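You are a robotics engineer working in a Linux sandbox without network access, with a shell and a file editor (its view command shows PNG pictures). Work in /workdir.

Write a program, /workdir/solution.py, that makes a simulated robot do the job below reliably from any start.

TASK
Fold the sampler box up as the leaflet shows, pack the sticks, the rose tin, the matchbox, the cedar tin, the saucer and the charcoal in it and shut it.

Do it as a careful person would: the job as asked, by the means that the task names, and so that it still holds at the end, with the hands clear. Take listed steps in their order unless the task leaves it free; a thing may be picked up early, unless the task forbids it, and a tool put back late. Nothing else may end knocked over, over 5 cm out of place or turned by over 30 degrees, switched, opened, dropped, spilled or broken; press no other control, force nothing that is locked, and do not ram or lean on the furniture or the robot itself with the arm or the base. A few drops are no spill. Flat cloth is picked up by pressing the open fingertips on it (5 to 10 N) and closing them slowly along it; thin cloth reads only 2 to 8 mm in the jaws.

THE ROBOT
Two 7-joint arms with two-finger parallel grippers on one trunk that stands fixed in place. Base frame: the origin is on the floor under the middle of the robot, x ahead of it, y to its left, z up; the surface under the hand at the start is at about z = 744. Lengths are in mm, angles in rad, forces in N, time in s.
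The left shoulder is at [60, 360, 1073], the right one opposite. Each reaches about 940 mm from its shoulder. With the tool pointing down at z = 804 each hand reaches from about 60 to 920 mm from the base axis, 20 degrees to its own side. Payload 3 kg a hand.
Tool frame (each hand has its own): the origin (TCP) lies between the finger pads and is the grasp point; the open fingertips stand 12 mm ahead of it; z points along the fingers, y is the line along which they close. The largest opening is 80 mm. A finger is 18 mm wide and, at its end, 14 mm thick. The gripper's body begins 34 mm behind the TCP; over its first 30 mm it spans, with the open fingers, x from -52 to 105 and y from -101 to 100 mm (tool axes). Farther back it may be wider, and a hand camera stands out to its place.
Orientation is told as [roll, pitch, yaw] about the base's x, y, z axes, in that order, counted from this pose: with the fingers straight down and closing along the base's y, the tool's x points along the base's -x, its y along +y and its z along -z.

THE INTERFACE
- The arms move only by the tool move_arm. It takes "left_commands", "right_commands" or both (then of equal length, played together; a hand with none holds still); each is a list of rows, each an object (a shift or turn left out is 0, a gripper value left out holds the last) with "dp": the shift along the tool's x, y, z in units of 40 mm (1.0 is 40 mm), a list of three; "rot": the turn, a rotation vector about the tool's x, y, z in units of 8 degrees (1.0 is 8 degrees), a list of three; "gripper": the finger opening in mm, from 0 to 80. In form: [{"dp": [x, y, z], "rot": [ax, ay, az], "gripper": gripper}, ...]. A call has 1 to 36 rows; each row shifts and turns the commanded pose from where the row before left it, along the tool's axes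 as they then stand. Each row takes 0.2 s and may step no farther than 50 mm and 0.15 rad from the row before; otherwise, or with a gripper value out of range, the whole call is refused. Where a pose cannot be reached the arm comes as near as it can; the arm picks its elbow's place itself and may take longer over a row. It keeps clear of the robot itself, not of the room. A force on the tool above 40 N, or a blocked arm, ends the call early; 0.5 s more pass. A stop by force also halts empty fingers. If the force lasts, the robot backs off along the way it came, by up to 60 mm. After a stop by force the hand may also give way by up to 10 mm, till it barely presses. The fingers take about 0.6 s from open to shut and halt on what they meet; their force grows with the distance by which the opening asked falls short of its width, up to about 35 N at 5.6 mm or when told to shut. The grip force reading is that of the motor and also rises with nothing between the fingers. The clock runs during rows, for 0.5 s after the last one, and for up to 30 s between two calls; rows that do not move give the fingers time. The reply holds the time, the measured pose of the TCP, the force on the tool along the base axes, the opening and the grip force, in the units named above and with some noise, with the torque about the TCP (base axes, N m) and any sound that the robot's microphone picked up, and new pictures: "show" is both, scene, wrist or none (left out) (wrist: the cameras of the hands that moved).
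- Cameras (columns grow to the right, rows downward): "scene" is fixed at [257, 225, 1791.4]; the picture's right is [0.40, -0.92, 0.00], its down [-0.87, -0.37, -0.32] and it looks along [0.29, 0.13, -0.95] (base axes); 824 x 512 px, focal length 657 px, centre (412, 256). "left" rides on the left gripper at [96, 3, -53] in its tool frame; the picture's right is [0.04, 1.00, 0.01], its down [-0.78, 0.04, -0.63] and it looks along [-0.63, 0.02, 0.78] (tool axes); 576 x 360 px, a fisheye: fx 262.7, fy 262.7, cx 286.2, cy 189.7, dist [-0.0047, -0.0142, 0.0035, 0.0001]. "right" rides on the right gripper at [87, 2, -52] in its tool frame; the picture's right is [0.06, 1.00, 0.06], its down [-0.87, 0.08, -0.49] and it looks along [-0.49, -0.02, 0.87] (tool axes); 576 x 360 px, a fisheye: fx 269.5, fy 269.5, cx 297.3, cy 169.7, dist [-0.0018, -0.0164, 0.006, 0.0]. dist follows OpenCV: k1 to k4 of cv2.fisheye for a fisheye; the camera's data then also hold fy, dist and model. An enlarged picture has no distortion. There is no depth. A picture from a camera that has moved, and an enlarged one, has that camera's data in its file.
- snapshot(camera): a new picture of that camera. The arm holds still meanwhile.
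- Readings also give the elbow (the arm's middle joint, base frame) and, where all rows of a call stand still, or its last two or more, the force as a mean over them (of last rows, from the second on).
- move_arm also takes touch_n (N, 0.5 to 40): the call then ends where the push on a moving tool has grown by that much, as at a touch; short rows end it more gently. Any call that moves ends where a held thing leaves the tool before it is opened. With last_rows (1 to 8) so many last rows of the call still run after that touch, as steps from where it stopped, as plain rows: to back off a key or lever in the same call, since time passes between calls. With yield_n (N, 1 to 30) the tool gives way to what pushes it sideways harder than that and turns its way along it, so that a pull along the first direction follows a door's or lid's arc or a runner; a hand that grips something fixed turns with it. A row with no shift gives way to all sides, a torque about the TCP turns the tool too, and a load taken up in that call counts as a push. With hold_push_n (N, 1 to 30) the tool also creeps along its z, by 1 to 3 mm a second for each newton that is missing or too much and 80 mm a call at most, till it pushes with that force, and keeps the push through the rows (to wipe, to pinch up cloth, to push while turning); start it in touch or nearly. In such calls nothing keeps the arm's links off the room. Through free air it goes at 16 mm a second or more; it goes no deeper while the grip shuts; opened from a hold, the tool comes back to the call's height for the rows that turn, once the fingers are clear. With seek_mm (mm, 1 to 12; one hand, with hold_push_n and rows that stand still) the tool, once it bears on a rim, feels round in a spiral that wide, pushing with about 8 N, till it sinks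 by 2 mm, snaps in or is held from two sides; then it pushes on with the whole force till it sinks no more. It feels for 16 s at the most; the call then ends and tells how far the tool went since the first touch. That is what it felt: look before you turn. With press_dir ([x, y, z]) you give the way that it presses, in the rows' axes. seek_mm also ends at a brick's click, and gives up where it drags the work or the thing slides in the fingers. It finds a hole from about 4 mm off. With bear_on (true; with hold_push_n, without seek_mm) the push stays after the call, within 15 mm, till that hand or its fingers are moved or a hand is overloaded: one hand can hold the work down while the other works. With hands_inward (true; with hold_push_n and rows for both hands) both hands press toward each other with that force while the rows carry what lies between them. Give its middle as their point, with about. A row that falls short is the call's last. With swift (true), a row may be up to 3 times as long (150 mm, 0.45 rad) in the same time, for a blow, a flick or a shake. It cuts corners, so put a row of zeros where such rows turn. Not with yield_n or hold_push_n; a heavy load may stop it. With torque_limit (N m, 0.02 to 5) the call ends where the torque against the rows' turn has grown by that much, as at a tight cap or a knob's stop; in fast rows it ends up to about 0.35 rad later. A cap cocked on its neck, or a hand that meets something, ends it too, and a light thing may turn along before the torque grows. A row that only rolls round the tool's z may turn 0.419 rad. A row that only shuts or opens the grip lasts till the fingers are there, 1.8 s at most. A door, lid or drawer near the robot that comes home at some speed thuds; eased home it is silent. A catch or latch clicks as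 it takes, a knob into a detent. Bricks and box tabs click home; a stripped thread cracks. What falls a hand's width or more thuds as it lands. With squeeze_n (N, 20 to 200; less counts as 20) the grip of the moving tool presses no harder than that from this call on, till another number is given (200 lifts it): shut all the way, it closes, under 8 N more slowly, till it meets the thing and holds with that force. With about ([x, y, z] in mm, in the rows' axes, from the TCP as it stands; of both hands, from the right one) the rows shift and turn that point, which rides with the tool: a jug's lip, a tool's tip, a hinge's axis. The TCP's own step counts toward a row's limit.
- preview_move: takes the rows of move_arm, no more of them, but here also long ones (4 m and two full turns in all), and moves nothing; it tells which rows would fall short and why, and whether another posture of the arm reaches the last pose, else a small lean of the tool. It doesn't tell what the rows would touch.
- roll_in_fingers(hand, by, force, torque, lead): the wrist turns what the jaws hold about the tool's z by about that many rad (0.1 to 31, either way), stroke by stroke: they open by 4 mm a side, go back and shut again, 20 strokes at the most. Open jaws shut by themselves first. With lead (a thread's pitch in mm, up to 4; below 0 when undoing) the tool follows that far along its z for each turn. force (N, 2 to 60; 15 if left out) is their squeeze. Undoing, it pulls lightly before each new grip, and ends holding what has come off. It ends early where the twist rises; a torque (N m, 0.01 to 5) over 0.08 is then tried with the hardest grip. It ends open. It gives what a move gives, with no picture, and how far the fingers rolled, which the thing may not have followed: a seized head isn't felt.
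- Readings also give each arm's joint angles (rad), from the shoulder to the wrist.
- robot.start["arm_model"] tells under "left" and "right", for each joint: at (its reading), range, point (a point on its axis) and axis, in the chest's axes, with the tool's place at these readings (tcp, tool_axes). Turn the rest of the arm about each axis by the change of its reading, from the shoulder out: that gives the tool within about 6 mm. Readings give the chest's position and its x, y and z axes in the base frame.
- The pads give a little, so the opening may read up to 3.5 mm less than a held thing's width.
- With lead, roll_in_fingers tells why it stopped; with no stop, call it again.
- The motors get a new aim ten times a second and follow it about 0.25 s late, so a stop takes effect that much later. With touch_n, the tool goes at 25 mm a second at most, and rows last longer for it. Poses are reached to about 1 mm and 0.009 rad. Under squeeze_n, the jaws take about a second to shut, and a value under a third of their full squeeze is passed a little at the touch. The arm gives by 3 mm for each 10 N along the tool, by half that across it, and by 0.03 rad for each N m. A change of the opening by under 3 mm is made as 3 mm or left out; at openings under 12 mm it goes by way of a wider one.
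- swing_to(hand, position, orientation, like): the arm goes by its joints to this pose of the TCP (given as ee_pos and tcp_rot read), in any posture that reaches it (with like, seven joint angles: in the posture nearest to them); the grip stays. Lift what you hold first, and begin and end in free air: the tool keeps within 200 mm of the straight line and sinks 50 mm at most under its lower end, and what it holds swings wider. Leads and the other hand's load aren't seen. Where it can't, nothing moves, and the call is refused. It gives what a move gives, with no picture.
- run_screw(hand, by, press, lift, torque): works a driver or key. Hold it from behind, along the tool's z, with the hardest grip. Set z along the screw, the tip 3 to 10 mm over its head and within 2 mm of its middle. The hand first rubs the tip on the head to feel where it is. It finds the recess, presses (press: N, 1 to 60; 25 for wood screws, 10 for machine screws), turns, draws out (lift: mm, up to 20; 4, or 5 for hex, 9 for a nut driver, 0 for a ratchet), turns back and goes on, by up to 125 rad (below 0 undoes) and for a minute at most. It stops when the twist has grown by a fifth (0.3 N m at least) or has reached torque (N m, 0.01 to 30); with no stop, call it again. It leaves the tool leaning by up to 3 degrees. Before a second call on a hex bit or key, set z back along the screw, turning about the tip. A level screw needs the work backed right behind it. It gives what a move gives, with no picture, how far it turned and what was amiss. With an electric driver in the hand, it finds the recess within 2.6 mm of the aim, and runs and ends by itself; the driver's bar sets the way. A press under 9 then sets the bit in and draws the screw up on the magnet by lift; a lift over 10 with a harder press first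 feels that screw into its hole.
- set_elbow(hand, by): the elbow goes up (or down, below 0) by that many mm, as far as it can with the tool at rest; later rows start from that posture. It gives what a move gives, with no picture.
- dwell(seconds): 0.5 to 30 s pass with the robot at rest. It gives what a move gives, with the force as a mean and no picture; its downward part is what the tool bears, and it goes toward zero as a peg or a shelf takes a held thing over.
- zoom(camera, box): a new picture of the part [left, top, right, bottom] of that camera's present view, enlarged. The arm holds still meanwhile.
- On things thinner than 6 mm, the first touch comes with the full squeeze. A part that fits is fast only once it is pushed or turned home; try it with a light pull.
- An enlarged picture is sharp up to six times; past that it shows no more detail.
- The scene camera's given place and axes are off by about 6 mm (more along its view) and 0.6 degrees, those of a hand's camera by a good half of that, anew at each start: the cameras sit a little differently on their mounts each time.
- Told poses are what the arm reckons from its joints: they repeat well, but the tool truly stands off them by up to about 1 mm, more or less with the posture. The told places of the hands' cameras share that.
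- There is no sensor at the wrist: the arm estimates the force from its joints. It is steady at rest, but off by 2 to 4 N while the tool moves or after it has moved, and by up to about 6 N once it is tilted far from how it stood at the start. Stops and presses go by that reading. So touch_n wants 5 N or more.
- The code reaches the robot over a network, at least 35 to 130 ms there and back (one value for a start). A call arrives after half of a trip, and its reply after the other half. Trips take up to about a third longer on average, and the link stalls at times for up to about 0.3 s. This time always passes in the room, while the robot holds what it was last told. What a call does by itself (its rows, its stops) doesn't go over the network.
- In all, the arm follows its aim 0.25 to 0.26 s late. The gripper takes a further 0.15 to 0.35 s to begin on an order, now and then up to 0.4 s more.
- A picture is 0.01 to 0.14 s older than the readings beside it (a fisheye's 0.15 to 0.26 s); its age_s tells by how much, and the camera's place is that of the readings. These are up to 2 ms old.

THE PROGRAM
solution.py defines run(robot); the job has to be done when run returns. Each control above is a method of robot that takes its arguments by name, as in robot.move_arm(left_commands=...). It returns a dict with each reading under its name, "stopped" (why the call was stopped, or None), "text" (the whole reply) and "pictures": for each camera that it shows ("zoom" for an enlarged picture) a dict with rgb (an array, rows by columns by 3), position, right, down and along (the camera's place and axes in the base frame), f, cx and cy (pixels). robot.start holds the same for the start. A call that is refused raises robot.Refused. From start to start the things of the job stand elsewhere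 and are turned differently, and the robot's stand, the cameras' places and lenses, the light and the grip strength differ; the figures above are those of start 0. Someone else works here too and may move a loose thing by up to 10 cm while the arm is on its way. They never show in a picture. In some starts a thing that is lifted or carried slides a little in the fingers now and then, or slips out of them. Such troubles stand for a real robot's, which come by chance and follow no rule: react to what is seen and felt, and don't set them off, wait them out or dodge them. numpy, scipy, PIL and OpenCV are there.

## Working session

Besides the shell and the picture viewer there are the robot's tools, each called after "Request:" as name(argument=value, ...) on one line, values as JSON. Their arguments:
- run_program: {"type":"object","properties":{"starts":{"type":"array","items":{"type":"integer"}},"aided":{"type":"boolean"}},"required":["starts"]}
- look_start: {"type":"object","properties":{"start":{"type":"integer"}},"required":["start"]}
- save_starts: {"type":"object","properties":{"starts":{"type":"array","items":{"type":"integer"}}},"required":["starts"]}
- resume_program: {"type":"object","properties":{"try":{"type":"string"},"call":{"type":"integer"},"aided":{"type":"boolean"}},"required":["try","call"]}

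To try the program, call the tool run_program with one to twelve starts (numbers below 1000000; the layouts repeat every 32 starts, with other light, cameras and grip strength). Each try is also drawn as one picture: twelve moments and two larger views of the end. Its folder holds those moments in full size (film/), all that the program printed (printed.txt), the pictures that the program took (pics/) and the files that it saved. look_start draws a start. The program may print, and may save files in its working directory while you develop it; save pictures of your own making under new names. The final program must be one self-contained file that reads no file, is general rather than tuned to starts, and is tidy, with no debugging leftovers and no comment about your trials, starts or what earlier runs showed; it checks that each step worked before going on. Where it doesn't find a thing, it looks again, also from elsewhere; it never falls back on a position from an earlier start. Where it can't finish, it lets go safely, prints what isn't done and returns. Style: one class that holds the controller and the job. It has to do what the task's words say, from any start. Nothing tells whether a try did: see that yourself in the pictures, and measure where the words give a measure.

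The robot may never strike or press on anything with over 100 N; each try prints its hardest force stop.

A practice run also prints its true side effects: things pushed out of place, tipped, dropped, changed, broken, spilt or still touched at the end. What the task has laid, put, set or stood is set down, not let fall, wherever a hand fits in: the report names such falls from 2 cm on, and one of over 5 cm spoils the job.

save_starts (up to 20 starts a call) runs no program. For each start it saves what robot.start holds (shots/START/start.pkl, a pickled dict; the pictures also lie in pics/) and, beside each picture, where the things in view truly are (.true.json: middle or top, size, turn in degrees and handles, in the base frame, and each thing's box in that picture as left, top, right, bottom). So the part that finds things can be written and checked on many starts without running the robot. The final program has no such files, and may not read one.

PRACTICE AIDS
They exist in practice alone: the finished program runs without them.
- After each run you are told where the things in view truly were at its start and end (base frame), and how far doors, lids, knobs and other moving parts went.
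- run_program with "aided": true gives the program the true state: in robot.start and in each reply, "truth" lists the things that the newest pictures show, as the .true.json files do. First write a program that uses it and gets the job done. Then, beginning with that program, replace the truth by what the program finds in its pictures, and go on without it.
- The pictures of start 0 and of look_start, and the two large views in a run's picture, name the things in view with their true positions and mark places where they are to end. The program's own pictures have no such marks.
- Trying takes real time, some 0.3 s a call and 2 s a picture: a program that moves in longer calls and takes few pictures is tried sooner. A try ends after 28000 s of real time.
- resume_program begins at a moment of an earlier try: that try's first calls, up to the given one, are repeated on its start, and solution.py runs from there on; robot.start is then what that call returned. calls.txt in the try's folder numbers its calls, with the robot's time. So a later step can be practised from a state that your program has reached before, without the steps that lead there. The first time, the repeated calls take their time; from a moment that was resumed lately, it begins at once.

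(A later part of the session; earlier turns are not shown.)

```bash
cd /workdir && wc -l src/*.py dev/*.py
```

```text
   215 src/a_model.py
   285 src/b_vision.py
   152 src/c_arm.py
   211 src/d_things.py
   340 src/e_job.py
   382 src/f_fold.py
   292 src/g_pack.py
    64 src/h_main.py
    17 dev/e1.py
    12 dev/e10.py
    18 dev/e11.py
     7 dev/e12.py
    34 dev/e2.py
    28 dev/e3.py
    33 dev/e4.py
    19 dev/e5.py
    24 dev/e6.py
    23 dev/e7.py
    32 dev/e8.py
    25 dev/e9.py
   127 dev/f.py
   129 dev/hook.py
    23 dev/j1.py
    27 dev/j2.py
    12 dev/j3.py
    43 dev/kin.py
   156 dev/lib.py
    22 dev/lid1.py
    26 dev/lid2.py
    17 dev/lid3.py
    27 dev/load.py
     6 dev/m.py
    12 dev/mont.py
    23 dev/ortho.py
    35 dev/pack.py
    42 dev/pack2.py
    13 dev/sub.py
    13 dev/t_col.py
   100 dev/t_dry.py
    13 dev/t_edge.py
     7 dev/t_find.py
    18 dev/t_fit.py
    33 dev/t_look.py
    19 dev/t_map.py
    11 dev/t_o.py
    19 dev/t_place.py
    19 dev/t_shut.py
    27 dev/t_th2.py
    17 dev/t_th3.py
    22 dev/t_things.py
     8 dev/th.py
    13 dev/tile.py
     0 dev/x.py
    24 dev/x_self.py
  3316 total
t_dry.py: env FROM='pack the sticks' TO='shut the lid' (states cached in /tmp/dry), V=1 verbose (BIG output). Added keep_off_wall guard (set_elbow), askew grasps, park off wall.
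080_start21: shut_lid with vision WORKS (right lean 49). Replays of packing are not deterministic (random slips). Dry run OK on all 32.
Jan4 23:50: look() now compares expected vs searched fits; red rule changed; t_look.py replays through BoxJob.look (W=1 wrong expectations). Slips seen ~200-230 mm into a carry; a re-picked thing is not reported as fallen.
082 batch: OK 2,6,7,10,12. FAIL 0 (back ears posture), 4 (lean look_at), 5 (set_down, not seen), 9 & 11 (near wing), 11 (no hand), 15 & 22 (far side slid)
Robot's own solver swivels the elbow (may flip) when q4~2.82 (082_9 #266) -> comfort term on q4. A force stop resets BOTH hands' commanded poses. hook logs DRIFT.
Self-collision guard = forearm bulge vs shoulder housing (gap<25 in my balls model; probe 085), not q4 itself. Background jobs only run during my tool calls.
```

```bash
cd /workdir && cat src/d_things.py src/g_pack.py
```

```text
# ---------------------------------------------------------------------------------------------
# The things to pack
# ---------------------------------------------------------------------------------------------

# name: (length, width and height; length and width of the frame or rim on top; tint against the card's white)
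THINGS = {
    'sticks': ((115, 26, 20), (107.4, 21.2), (0.15, 0.75)),
    'rose tin': ((48, 48, 22), (44.6, 44.6), (0.32, -0.08)),
    'matchbox': ((53, 36, 16), (48.8, 29.5), (0.44, 0.47)),
    'cedar tin': ((48, 48, 22), (44.6, 44.6), (-0.25, 0.23)),
    'saucer': ((48, 48, 16), (41.3, 41.3), (0.0, 0.0)),
    'charcoal': ((52, 34, 20), (47.9, 27.9), (-0.23, -0.37)),
}
# name: (X and Y in the box; yaw; how far beside that place it is lowered, clear of its neighbours).
# The places leave room for the fingers, and for the wings and the flap that come down later.
PLACES = {
    'sticks': ((-2, 63), 0, (0, -5)),
    'rose tin': ((-53, 9), 21, (1, -4)),
    'matchbox': ((45, 18), 140, (-4, -5)),
    'cedar tin': ((-4, 1), 5, (3, -9)),
    'saucer': ((-29, -44), 73, (1, -4)),
    'charcoal': ((33, -42), 90, (2, -4)),
}
SURE, LIKELY = 0.64, 0.53               # scores of a match


def is_round(thing):
    return thing['size'][0] == thing['size'][1]


def outline_of(thing, margin=0):
    """The thing's corners around its own middle, counterclockwise, in the base frame's axes."""
    half = vec(*thing['size'][:2]) / 2 + margin
    corners = [(cos(a), sin(a)) for a in range(0, 360, 10)] if is_round(thing) else [(1, 1), (-1, 1), (-1, -1), (1, -1)]
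    return corners * half @ rz(thing['yaw'])[:2, :2].T


def rim_of(thing):
    """Points all along the thing's outline, around its foot."""
    corners = np.pad(outline_of(thing), ((0, 0), (0, 1)))
    shares = np.arange(0, 1, 1 if is_round(thing) else 0.05)
    return np.concatenate([corners + share * (np.roll(corners, 1, 0) - corners) for share in shares])


def thing_solid(thing, margin=0):
    return placed(prism(outline_of(thing, margin), 0, thing['size'][2] + margin), thing['foot'], np.eye(3))


def gap_to(thing, points):
    """How far points of the base frame are from the thing, seen from above."""
    local = (points[..., :2] - thing['foot'][:2]) @ rz(thing['yaw'])[:2, :2]
    if is_round(thing):
        return np.linalg.norm(local, axis=-1) - thing['size'][0] / 2
    return np.linalg.norm(np.maximum(abs(local) - vec(*thing['size'][:2]) / 2, 0), axis=-1)


def colour_maps(camera, solids):
    """The camera with maps of how far away the solids are, and of how much each pixel has each thing's colour."""
    white, wood = camera['palette']
    tints = np.float32([tint for _, _, tint in THINGS.values()] + [wood - white, (0.7, -0.15)])
    tints[0, 1] = tints[-2, 1] + 0.24       # the sticks are told from the table by being yellower
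    distance = ((tint_of(log_colour(camera['rgb'], 1.0))[:, :, None] - np.float32(white) - tints) ** 2).sum(-1)
    weights = (distance + 0.004) ** -2.0
    likeness = dict(zip(THINGS, (weights / weights.sum(-1, keepdims=True)).transpose(2, 0, 1).copy()))
    pixels, sight = pixel_grid(camera, 3)
    depth = np.zeros(camera['rgb'].shape[:2], np.float32)
    depth[pixels[:, 1], pixels[:, 0]] = np.minimum(cast(camera['position'], sight, solids)[2], 2000)
    depth = cv2.dilate(depth, np.ones((3, 3)))
    likeness['saucer'][depth < 2000] = np.nan
    return dict(camera, likeness=likeness, depth=cv2.erode(depth, np.ones((5, 5))), colour=log_colour(camera['rgb']))


def seen_at(camera, image, points):
    """What a map of the camera's holds where it shows these points; NaN where they are hidden."""
    pixels = project(camera, points)
    values = sample(image, pixels)
    values[sample(camera['depth'], pixels) + 8 < np.linalg.norm(points - camera['position'], axis=-1)] = np.nan
    return values


def find_thing(camera, name, middle, span, allowed):
    """Best match (score, thing) for a thing that lies flat within span of middle, where allowed(points) holds."""
    size, cell = THINGS[name][0], 2.0
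    half = int(size[0] / 2 / cell) + 12
    steps = np.arange(-span - half * cell, span + half * cell + 1, cell)
    grid = middle + np.stack([*np.meshgrid(steps, steps), np.full((len(steps),) * 2, size[2] / 2)], -1)
    like = np.nan_to_num(seen_at(camera, camera['likeness'][name], grid), nan=0.15)
    feet = grid[half:-half, half:-half] - vec(0, 0, size[2] / 2)
    things = [dict(name=name, size=size, yaw=yaw) for yaw in range(0, 1 if size[0] == size[1] else 180, 5)]

    def pattern(thing):
        shapes = np.zeros((3, 2 * half + 1, 2 * half + 1), np.float32)
        for shape, margin in zip(shapes, (0, 7, 17)):
            cv2.fillPoly(shape, [np.int32(16 * (outline_of(thing, margin) / cell + half))], 1.0, shift=4)
        ring = shapes[2] - shapes[1]
        return shapes[0] / shapes[0].sum() - 1.5 * ring / ring.sum()

    scores = np.array([cv2.matchTemplate(like, pattern(thing), cv2.TM_CCORR) for thing in things]) * allowed(feet)
    best = (0.0, None)
    for _ in range(3):
        if best[0] < SURE and scores.max() > 0.05:
            k, row, column = np.unravel_index(scores.argmax(), scores.shape)
            clarity, thing = fit_thing([camera], dict(things[k], foot=feet[row, column]), twist=(0, 0, 50), count=400)
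            best = max(best, (clarity + scores.max() / 3, thing), key=lambda entry: entry[0])
            scores[:, gap_to(thing, feet) < 20] = 0
    return best


def shape_of(name):
    """Points around a thing's middle: those that fill it, and those along its edges and the frame on its top.

    The latter come with their directions and with the normals of the two faces that meet there.
    """
    size, frame, _ = THINGS[name]
    up = vec(0, 0, 1)
    filling = lattice(*[np.linspace(-0.42, 0.42, int(side / 9) + 1) * side for side in size])
    edges = []
    for outline, face in ((size, up), (size, -up), (frame, up)):
        corners = np.pad(outline_of(dict(size=outline, yaw=0)), ((0, 0), (0, 1))) + face * size[2] / 2
        for a, b in zip(corners, np.roll(corners, -1, 0)):
            way, count = (b - a) / np.linalg.norm(b - a), max(1, int(np.linalg.norm(b - a) / 4))
            edges += [(a + (b - a) * (k + 0.5) / count, way, face, np.cross(way, up) if outline is size else up) for k in range(count)]
    return filling[gap_to(dict(size=size, yaw=0, foot=np.zeros(3)), filling) <= 0], np.array(edges).transpose(1, 0, 2)


def match_thing(camera, name, middles, axes, probe):
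    """For many poses of a thing: how much of it has its colour, and how clear its edges are, `probe` to either side."""
    filling, edges = SHAPES[name]
    turned = axes.transpose(0, 2, 1)
    colour = np.nan_to_num(seen_at(camera, camera['likeness'][name], middles[:, None] + filling @ turned), nan=0.3).mean(1)
    points, ways, *normals = edges[:, None] @ turned
    points = points + middles[:, None]
    toward = camera['position'] - points
    toward /= np.linalg.norm(toward, axis=-1, keepdims=True)
    probe = np.cross(ways, toward) * max(probe, 1.2 * np.linalg.norm(camera['position'] - middles[0]) / camera['f'])
    on_edge = seen_at(camera, camera['colour'], points)
    contrast = sum(np.linalg.norm(sample(camera['colour'], project(camera, points + side * probe)) - on_edge, axis=-1)
                   for side in (-1, 1))
    contrast[(normals * toward).sum(-1).max(0) < 0.1] = np.nan
    return colour, np.nansum(contrast / (contrast + 0.25), 1) / (np.isfinite(contrast).sum(1) + 15)


def fit_thing(cameras, thing, shift=(9, 9, 0), twist=(0, 0, 6), count=200):
    """Shifts and turns a thing, by about so much along and about the base's axes, till it matches the pictures.

    Returns how clear its edges then are, from 0 to 1, and the thing.
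    """
    chance = np.random.default_rng(0)
    middles, axes = (thing['foot'] + vec(0, 0, thing['size'][2] / 2))[None], rz(thing['yaw'])[None]
    for scale in np.geomspace(1, 0.3 / max(shift), 6 + count // 100):
        steps = scale * chance.normal(size=(2, count, 3)) * (np.arange(count) >= len(middles))[:, None]
        middles = np.resize(middles, (count, 3)) + steps[0] * shift
        axes = rotation(np.radians(steps[1] * twist)) @ np.resize(axes, (count, 3, 3))
        colour, clarity = np.mean([match_thing(camera, thing['name'], middles, axes, min(0.3 * scale * max(shift), 3))
                                   for camera in cameras], 0)
        best = np.argsort(-clarity - (0.15 + scale) * colour)[:count // 20]
        middles, axes = middles[best], axes[best]
    return clarity[best[0]], standing(thing['name'], middles[0], axes[0])


def standing(name, middle, axes):
    """The thing in this pose or, where it doesn't lie flat, an upright block around it that is level across."""
    thing = dict(name=name, size=THINGS[name][0], yaw=0)
    across = axes[:, 1]
    if abs(axes[2, 2]) < cos(12):
        ways = [np.cross(axes[:, 2], (0, 0, 1))] if is_round(thing) else axes.T[vec(*thing['size']) < 60]
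        across = min(ways, key=lambda way: abs(way[2]))
        rim = np.vstack([rim_of(thing) + vec(0, 0, side * thing['size'][2] / 2) for side in (-1, 1)]) @ axes.T
        thing['size'] = tuple(np.ptp(rim @ rz(bearing(across) - 90), axis=0))
    return dict(thing, yaw=bearing(across) - 90, foot=middle - vec(0, 0, thing['size'][2] / 2))


SHAPES = {name: shape_of(name) for name in THINGS}


def grain(rgb):
    """The direction of the edges at each pixel, as a vector of twice their angle, which light and shade leave alone."""
    colour = log_colour(rgb, 1.4)
    across, down = cv2.Sobel(colour, -1, 1, 0), cv2.Sobel(colour, -1, 0, 1)
    strength = (across ** 2 + down ** 2).sum(-1, keepdims=True) + 0.05
    return np.stack([(across ** 2 - down ** 2).sum(-1), (2 * across * down).sum(-1)], -1) / strength


def slide_of(camera, thing, jaw_axis, rgb):
    """How far a held thing has slid, level along the pads and upward, between its camera's picture and a later one."""
    half = vec(*thing['size'][:2]) / 2 + 1
    top = lattice(np.arange(-half[0], half[0] + 0.1), np.arange(-half[1], half[1] + 0.1), (thing['size'][2] - 12,))
    middle = thing['foot'] + vec(0, 0, 12)
    top = top @ rz(thing['yaw']).T
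    top = top[gap_to(thing, middle + top) < 1.5]
    then, now = np.nan_to_num(sample(grain(camera['rgb']), project(camera, middle + top[None]))), grain(rgb)
    ways = np.array([np.cross(jaw_axis, (0, 0, 1)), (0, 0, 1)])
    best = np.zeros(3)
    for trials, every in ((lattice(range(-12, 13), range(-14, 3), range(-12, 13, 3)), 7),
                          (lattice(*[np.arange(-1.2, 1.3, 0.4)] * 2, (-1.5, 0, 1.5)), 1)):
        trials = best + trials
        points = (middle + trials[:, :2] @ ways)[:, None] + top[::every] @ rotation(np.outer(np.radians(trials[:, 2]), jaw_axis))
        match = (np.nan_to_num(sample(now, project(camera, points))) * then[:, ::every]).sum((1, 2)) / (then[:, ::every] ** 2).sum()
        best = trials[(match - abs(trials) @ (0.004, 0.004, 0.003)).argmax()]
    return best, match.max()


def find_leaflet(cameras, edge):
    """How far along the table's edge, to the left, the leaflet's right end is."""
    along, height = np.meshgrid(np.arange(-520, 100, 2.0), np.arange(10, 70, 4.0))
    points = edge[0] + np.stack([LEAFLET_FOOT + LEAFLET_SLOPE * height, along, height], -1) @ rz(edge[1]).T
    seen = np.concatenate([sample(camera['materials'], project(camera, points))[..., :2].sum(-1) for camera in cameras])
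    paper = (np.nansum(seen, 0) + 0.5) / (np.isfinite(seen).sum(0) + 1)
    return along[0, np.cumsum(paper - 0.5).argmin()]



    # ----- Packing ----------------------------------------------------------------------------

    def may_stand(self, points):
        depth, along, _ = np.moveaxis(self.on_table(points), -1, 0)
        return ((depth > 0) & (depth < TABLE_DEPTH - 10) & (along > self.leaflet - TABLE_END) & (along < self.station + 350)
                & ((depth < LEAFLET_FOOT - 10) | (along < self.leaflet - 10)))

    def thing_camera(self, hand):
        camera, = self.cameras([self.view(hand)])
        return dict(camera, likeness=likeness(camera, camera['blockers'] + box_solids(self.box)))

    def spot_things(self, names):
        """Looks over the table, from one place after another, till it has seen these things."""
        middle = (self.leaflet - TABLE_END + self.station - 150) / 2
        self.park('left')
        for name in names:
            self.things.pop(name, None)
        for depth, along, yaw in ((260, 0, 0), (130, 30, 90), (300, 0, 150), (130, 200, 90)):
            point = self.table_point(depth, middle + along, 290)
            self.travel('right', self.within_reach('right', (point, rz(self.edge[1] + yaw) @ DOWN, None)))
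            self.grip('right', 80, hold=1)
            camera = self.thing_camera('right')
            for name in set(names) - set(self.things):
                score, thing = find_thing([camera], name, self.table_point(260, middle + 100), 400, self.may_stand)
                if score > 0.45:
                    self.things[name] = fit_thing(camera, thing)[1]
            if set(names) <= set(self.things):
                return
        raise Setback('not seen: ' + ', '.join(name for name in names if name not in self.things))

    def obstacles(self, but):
        return self.walls() + box_solids(self.box) + [thing_solid(thing) for name, thing in self.things.items() if name != but]

    def grasp(self, thing, twist, lean):
        """The pose that holds the thing; `twist` is the hand's yaw against the thing's."""
        return (thing['foot'] + vec(0, 0, 4.5 + TIP * cos(lean) + 7 * abs(sin(lean))),
                rz(thing['yaw'] + twist) @ ry(lean) @ DOWN, None)

    def room_for(self, pose, opening, obstacles):
        """The hand's least gap to anything, where a gap at its body counts for half."""
        body = pose[0] + BODY_POINTS @ pose[1].T
        return min(least_gap(finger_points(pose, opening), obstacles), least_gap(body, obstacles) / 2,
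                   (body[:, 2].min() - self.box['z']) / 2 - 2)

    def grasps(self, thing, upright):
        """Ways to take the thing, the best first: hand, twist, lean and opening.

        Unless the hand is to be upright and square to the thing, it may lean or take it askew.
        """
        obstacles, found = self.obstacles(thing['name']), []
        for hand in HANDS:
            toward = thing['foot'] - self.arms[hand]['point'][0]
            natural = math.degrees(math.atan2(toward[1], toward[0])) - 70 * self.arms[hand]['side']
            for twist in range(0, 360, 180 if upright and not is_round(thing) else 15):
                along, across, _ = rim_of(dict(thing, yaw=-twist)).T
                width = 2 * across[abs(along) < 10].max()
                merit = ((thing['size'][1] - width) / 2 - 12 * (twist % 90 > 0 and not is_round(thing))
                         - abs(wrap(thing['yaw'] + twist - natural)) / 40 - 14 * (hand == 'left'))
                leans = [0] if upright else sorted(range(-44, 45, 4), key=abs) * int(width < 72)
                leans = [lean for lean in leans if 12 < spare_reach(self.arms[hand], self.grasp(thing, twist, lean)) < 460]
                for lean in leans[:4] + leans[4::3]:
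                    for opening in (min(width + 24, 80), width + 8):
                        room = self.room_for(self.grasp(thing, twist, lean), opening, obstacles)
                        if room > 0:
                            found.append((merit + 2 * min(room, 6) + (opening - width) / 4 - abs(lean) / 2, hand, twist, lean, opening))
        return [way[1:] for way in sorted(found, reverse=True)]

    def free_places(self, thing, limit):
        """Places on the table for the thing, clear of the others and to the right of `limit`, the best first."""
        points = lattice(range(50, 290, 15), np.arange(limit - 15, self.leaflet - TABLE_END + 60, -15), (0,))
        feet = self.edge[0] + points @ rz(self.edge[1]).T
        found = []
        for yaw in (thing['yaw'], thing['yaw'] + wrap(self.edge[1] - thing['yaw'], 180)):
            rim = feet[:, None] + rim_of(dict(thing, yaw=yaw))
            depth, along, _ = np.moveaxis(self.on_table(rim), -1, 0)
            gap = np.min([np.full(len(feet), 40)] + [gap_to(other, rim).min(1) for name, other in self.things.items()
                                                     if name != thing['name']], 0)
            score = 8 * gap - np.linalg.norm(feet - thing['foot'], axis=1) / 2 + points[:, 1] - abs(points[:, 0] - 150)
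            found += [(score[k], dict(thing, foot=feet[k], yaw=yaw))
                      for k in np.flatnonzero((along.max(1) < limit) & (depth.min(1) > 25) & (gap > 12))]
        return [place for _, place in sorted(found, key=lambda entry: -entry[0])]

    def carry_path(self, start, goal, thing, place):
        """Low over the other things, and higher only where a wall of the box is to be crossed."""
        ends = [raised(pose, self.box['z'] + 34 - where['foot'][2]) for pose, where in ((start, thing), (goal, place))]
        corners = [ends[0], *map(self.in_open, ends), ends[1]]
        path = [ends[0]]
        for a, b in zip(corners, corners[1:]):
            count = steps_between(a, b, 24, 7.5) * (not np.allclose(a[0], b[0]) or not np.allclose(a[1], b[1]))
            path += [between(a, b, (k + 1) / count) for k in range(count)]

        def walled(pose):
            x, y, _ = self.to_box(pose[0])
            return self.box['near side'] > 20 and max(abs(x), -y) < 135 + thing['size'][0] / 2

        return [raised(pose, 30 * walled(pose)) for pose in path]

    def reach_for(self, thing, places, upright):
        """Brings a hand above the thing, such that it can take it to one of the places."""
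        def suits(place, hand, goal):
            """Whether the hand gets there and, on the table, can later take the thing up again upright."""
            arm, again = self.arms[hand], [self.grasp(place, twist, 0) for twist in (0, 180)]
            if np.linalg.norm((backed(goal, WRIST_BACK)[0] - arm['point'][0])[:2]) < 300 or spare_reach(arm, goal) < 10:
                return False
            return upright or (spare_reach(arm, again[0]) > 25 and self.room_for(goal, opening, obstacles) > 0
                               and any(self.room_for(pose, thing['size'][1] + 8, obstacles) > 4 for pose in again))

        obstacles, tries = self.obstacles(thing['name']), dict.fromkeys(HANDS, 40)
        for hand, twist, lean, opening in self.grasps(thing, upright):
            start = self.grasp(thing, twist, lean)
            turned = [dict(place, yaw=place['yaw'] - twist * (upright and is_round(thing))) for place in places if tries[hand] > 0]
            options = islice((place for place in turned if suits(place, hand, self.grasp(place, twist, lean))), 2)
            for place in sorted(options, key=lambda place: abs(wrap(place['yaw'] - thing['yaw']))):
                goal = self.grasp(place, twist, lean)
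                path = [backed(start, 90), start, *self.carry_path(start, goal, thing, place), goal]
                tries[hand] -= 1
                if self.ease(hand, path) > 0.15:
                    self.park(OTHER[hand])
                    if self.postures(hand, self.route(path, 110)):
                        self.travel(hand, *path, height=110)
                        self.go(hand, backed(start, 90, opening), hold=1)
                        return hand, twist, lean, place
                    tries[hand] -= 10
        return None

    def carry(self, name, places_for, upright):
        """Takes a thing to the best of places_for(thing) and sets it down; False if no hand can."""
        for _ in range(4):
            seen = self.things[name]
            plan = self.reach_for(seen, places_for(seen), upright)
            if not plan:
                return False
            hand, twist, lean, place = plan
            thing = self.look_at(hand, seen)
            if np.linalg.norm(thing['foot'] - seen['foot']) < 8 and abs(thing['yaw'] - seen['yaw']) < 8:
                break
        else:
            raise Setback(f'the {name} is not where it was seen')
        del self.things[name]
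        start = self.grasp(thing, twist, lean)
        self.go(hand, raised(start, 24), stride=25)
        if self.touch(hand, start):
            raise Setback(f'a finger met something beside the {name}')
        self.close_on(hand, name, thing['size'][1], self.jaws[hand] - 2, squeeze=20)
        taken = *self.cameras([self.view(hand)]), thing, start[1][:, 1]
        aside = place.pop('aside', 0)
        position, axes, _ = self.grasp(place, twist, lean)
        path = self.carry_path(start, (position + aside, axes), thing, place)
        self.go(hand, path[0], stride=15, hold=1)
        sag = -self.slide_in_hand(hand, taken)[2]
        self.go(hand, *[raised(pose, max(sag, 0)) for pose in path], stride=26, hold=1)
        self.set_down(hand, (position - self.slide_in_hand(hand, taken), axes, None), aside)
        self.things[name] = place
        return True

    def set_down(self, hand, goal, aside):
        """Lowers what the hand holds beside its place, brings it over just clear of the ground and lets it down."""
        beside = goal[0] + aside, goal[1]
        self.go(hand, raised(beside, 28), stride=15)
        if self.touch(hand, raised(beside, 3), 7) and self.measured(hand)[0][2] > goal[0][2] + 8:
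            raise Setback(f'the {self.holds[hand][0]} does not come down in its place')
        self.go(hand, raised(beside, 3), raised(goal, 3), stride=3)
        self.touch(hand, raised(goal, -8), 6, 1.2)
        self.release(hand, 4)
        self.go(hand, raised(self.aim[hand], 25), stride=10)
        self.go(hand, raised(self.aim[hand], 70), hold=1)

    def look_at(self, hand, seen):
        """Measures a thing anew, from the hand above it."""
        name, camera = seen['name'], self.thing_camera(hand)
        score, thing = find_thing([camera], name, seen['foot'], 130, self.may_stand)
        if score < 0.3:
            del self.things[name]
            raise Setback(f'the {name} is gone from its place')
        thing = fit_thing(camera, thing)[1]
        thing['yaw'] = seen['yaw'] + (0 if is_round(thing) else wrap(thing['yaw'] - seen['yaw'], 180))
        self.things[name] = thing
        return thing

    def slide_in_hand(self, hand, taken):
        """How far the held thing has slid since it was taken."""
        camera, thing, jaw_axis = taken
        if self.opening(hand) < thing['size'][1] - 8:
            raise Setback(f'the {thing["name"]} slipped out of the fingers')
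        (along, up, _), _ = slide_of(camera, thing, jaw_axis, self.view(hand)['rgb'])
        return along * np.cross(self.aim[hand][1][:, 1], (0, 0, 1)) + vec(0, 0, up)

    def clear_space(self):
        """Sets aside the things that lie where the blank or a finger has to go."""
        limit = min(self.station - 228, *[self.on_table(self.to_base(corner))[1] - 15
                                          for x, y in ((82, -193), (135, -140)) for corner in ((x, y, 0), (-x, y, 0))])
        self.spot_things(list(THINGS))
        for name in THINGS:
            thing = self.things[name]
            depth, along = ((thing['foot'][:2] + outline_of(thing) - self.edge[0][:2]) @ rz(self.edge[1])[:2, :2]).T
            if (along > limit)[depth < 270].any() and not self.carry(name, lambda thing: self.free_places(thing, limit - 8), False):
                raise Setback(f'the {name} is in the way and no hand can move it')
        self.review()

    def pack(self, name):
        def in_box(thing):
            point, yaw, aside = PLACES[name]
            return [dict(thing, foot=self.to_base((*point, CARD)), yaw=self.box['yaw'] + yaw + half,
                         aside=rz(self.box['yaw'])[:, :2] @ aside) for half in (0, 180)]

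        if name not in self.things:
            self.spot_things([name for name in THINGS if name not in self.packed])
        if not self.carry(name, in_box, True):
            nearer = self.carry(name, lambda thing: self.free_places(thing, self.on_table(self.to_base((0, -170, 0)))[1]), False)
            if not nearer or not self.carry(name, in_box, True):
                raise Setback(f'no hand can bring the {name} into the box')
        self.packed.append(name)
        self.look(min(HANDS, key=lambda hand: np.linalg.norm(self.to_box(self.aim[hand][0]))))

    # ----- Shutting ---------------------------------------------------------------------------

    def under_flap(self, wall, lid, lean, opening, along=176, thick=14):
        """The left hand with its front finger behind the flap."""
        return self.pose(on_lid(wall, lid, along, -15), rx(-lean), (0, -opening / 2 - thick, TIP), opening)

    def behind_lid(self, wall, lid, along, lean, opening=80):
        """The left hand with its rear finger on the lid's outside."""
        return self.pose(on_lid(wall, lid, along, 1.5), rx(-lean), (0, opening / 2, TIP), opening)

    def astride_lid(self, lid, back, along=70):
        """The left hand with one finger on the lid and the other behind the back wall, at Y = back."""
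        point = on_lid(90, lid, along, 0)
        return self.pose(point, rx(-math.degrees(math.acos((back - point[1]) / 80))), (0, -40, TIP))

    def on_front_wall(self, z, y=-84):
        """The right hand over the front wall, leaning away from the left one."""
        return self.pose((-25, y, z), rx(49) @ rz(90), (9, 0, TIP), 60)

    def before_flap(self, y, z):
        return self.pose((0, y, z), rx(49) @ rz(90), (-9, 0, TIP), 60)

    def on_flap(self, lid, flap, out):
        _, y, z = on_lid(90, lid, 163.8, 0)
        return self.before_flap(y + 19 * cos(lid + flap) + out * sin(lid + flap), z + 19 * sin(lid + flap) - out * cos(lid + flap))

    def lid_rising(self):
        return [self.under_flap(wall, lid, lean, opening, thick=thick) for wall, lid, lean, opening, thick in (
            (8, 14, 30, 14, 14), (20, 30, 35, 14, 14), (36, 50, 35, 25, 14), (52, 70, 35, 40, 14), (68, 90, 38, 50, 11),
            (82, 110, 40, 60, 5))]

    def lid_coming_over(self):
        return [self.behind_lid(*stage) for stage in ((89, 125, 122, 42, 64), (90, 140, 122, 42), (90, 140, 60, 41), (90, 140, 5, 40))]

    def shutting_strokes(self):
        return [('left', [self.under_flap(2, 5, 25, 14, 205), *self.lid_rising(), *self.lid_coming_over(), self.astride_lid(185, 92),
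                          self.behind_lid(90, 90, 60, 20)]),
                ('right', [self.on_front_wall(90), self.on_front_wall(47), self.before_flap(-130, 90), self.before_flap(-120, 115),
                           self.on_flap(159, 107, 0), self.before_flap(-130, 90)])]

    def shut_lid(self):
        """Brings the lid over with the left hand; the right one holds the box, then tucks the flap in."""
        astride, holder, tucker = self.astride_lid, self.on_front_wall, self.on_flap
        strokes = dict(self.shutting_strokes())
        self.park('left')
        self.travel('right', *strokes['right'], beside=self.behind_lid(90, 140, 122, 42))
        self.go('right', holder(90), hold=1)
        self.travel('left', *strokes['left'])
        self.grip('left', 14, hold=1)
        self.look(*HANDS)
        wall, lid = self.box['back wall'], self.box['back wall'] + self.box['lid']
        self.go('right', holder(90), holder(56), stride=15)
        self.go('right', holder(47), stride=2, hold=1)
        self.go('left', self.under_flap(wall, lid, 25, 14, 205), stride=20)
        self.go('left', self.under_flap(wall, lid, 25, 14), stride=8)
        self.go('left', *self.lid_rising(), stride=30)
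        self.go('left', *self.lid_coming_over(), stride=15)
        self.go('left', astride(141, 93, 72), stride=8, hold=1)
        self.look(*HANDS, expect={'back wall': 88, 'lid': 55})
        self.require('lid', 35)
        self.go('right', holder(54, -86), stride=2)
        self.go('right', holder(60, -105), self.before_flap(-130, 90))
        self.go('left', astride(150, 90, 72), astride(159, 87, 71), stride=8)
        self.go('right', self.before_flap(-120, 115), tucker(159, 56, 20), hold=1)
        self.look(*HANDS, expect={'back wall': 88, 'lid': 72, 'flap': 56})
        self.go('right', tucker(159, 56, 2), tucker(159, 80, 0), tucker(159, 107, -3), stride=5, hold=1)
        self.move([astride(lid, 87) for lid in (163, 167, 173)],
                  [tucker(163, 107, -3), tucker(167, 107, -3), tucker(167, 95, -3)], stride=2)
        self.go('right', self.before_flap(-110, 70), self.before_flap(-130, 90))
        self.go('left', astride(176, 90), astride(185, 92), stride=2, hold=1)
        self.go('left', astride(172, 96), stride=3)
        self.go('left', self.behind_lid(90, 90, 60, 20), stride=10, hold=1)
        self.look(*HANDS, expect={'back wall': 88, 'lid': 94, 'flap': 85})
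        if self.box['back wall'] + self.box['lid'] < 177:
            raise Setback('the lid does not stay shut')
        for hand in HANDS:
            self.park(hand)
```

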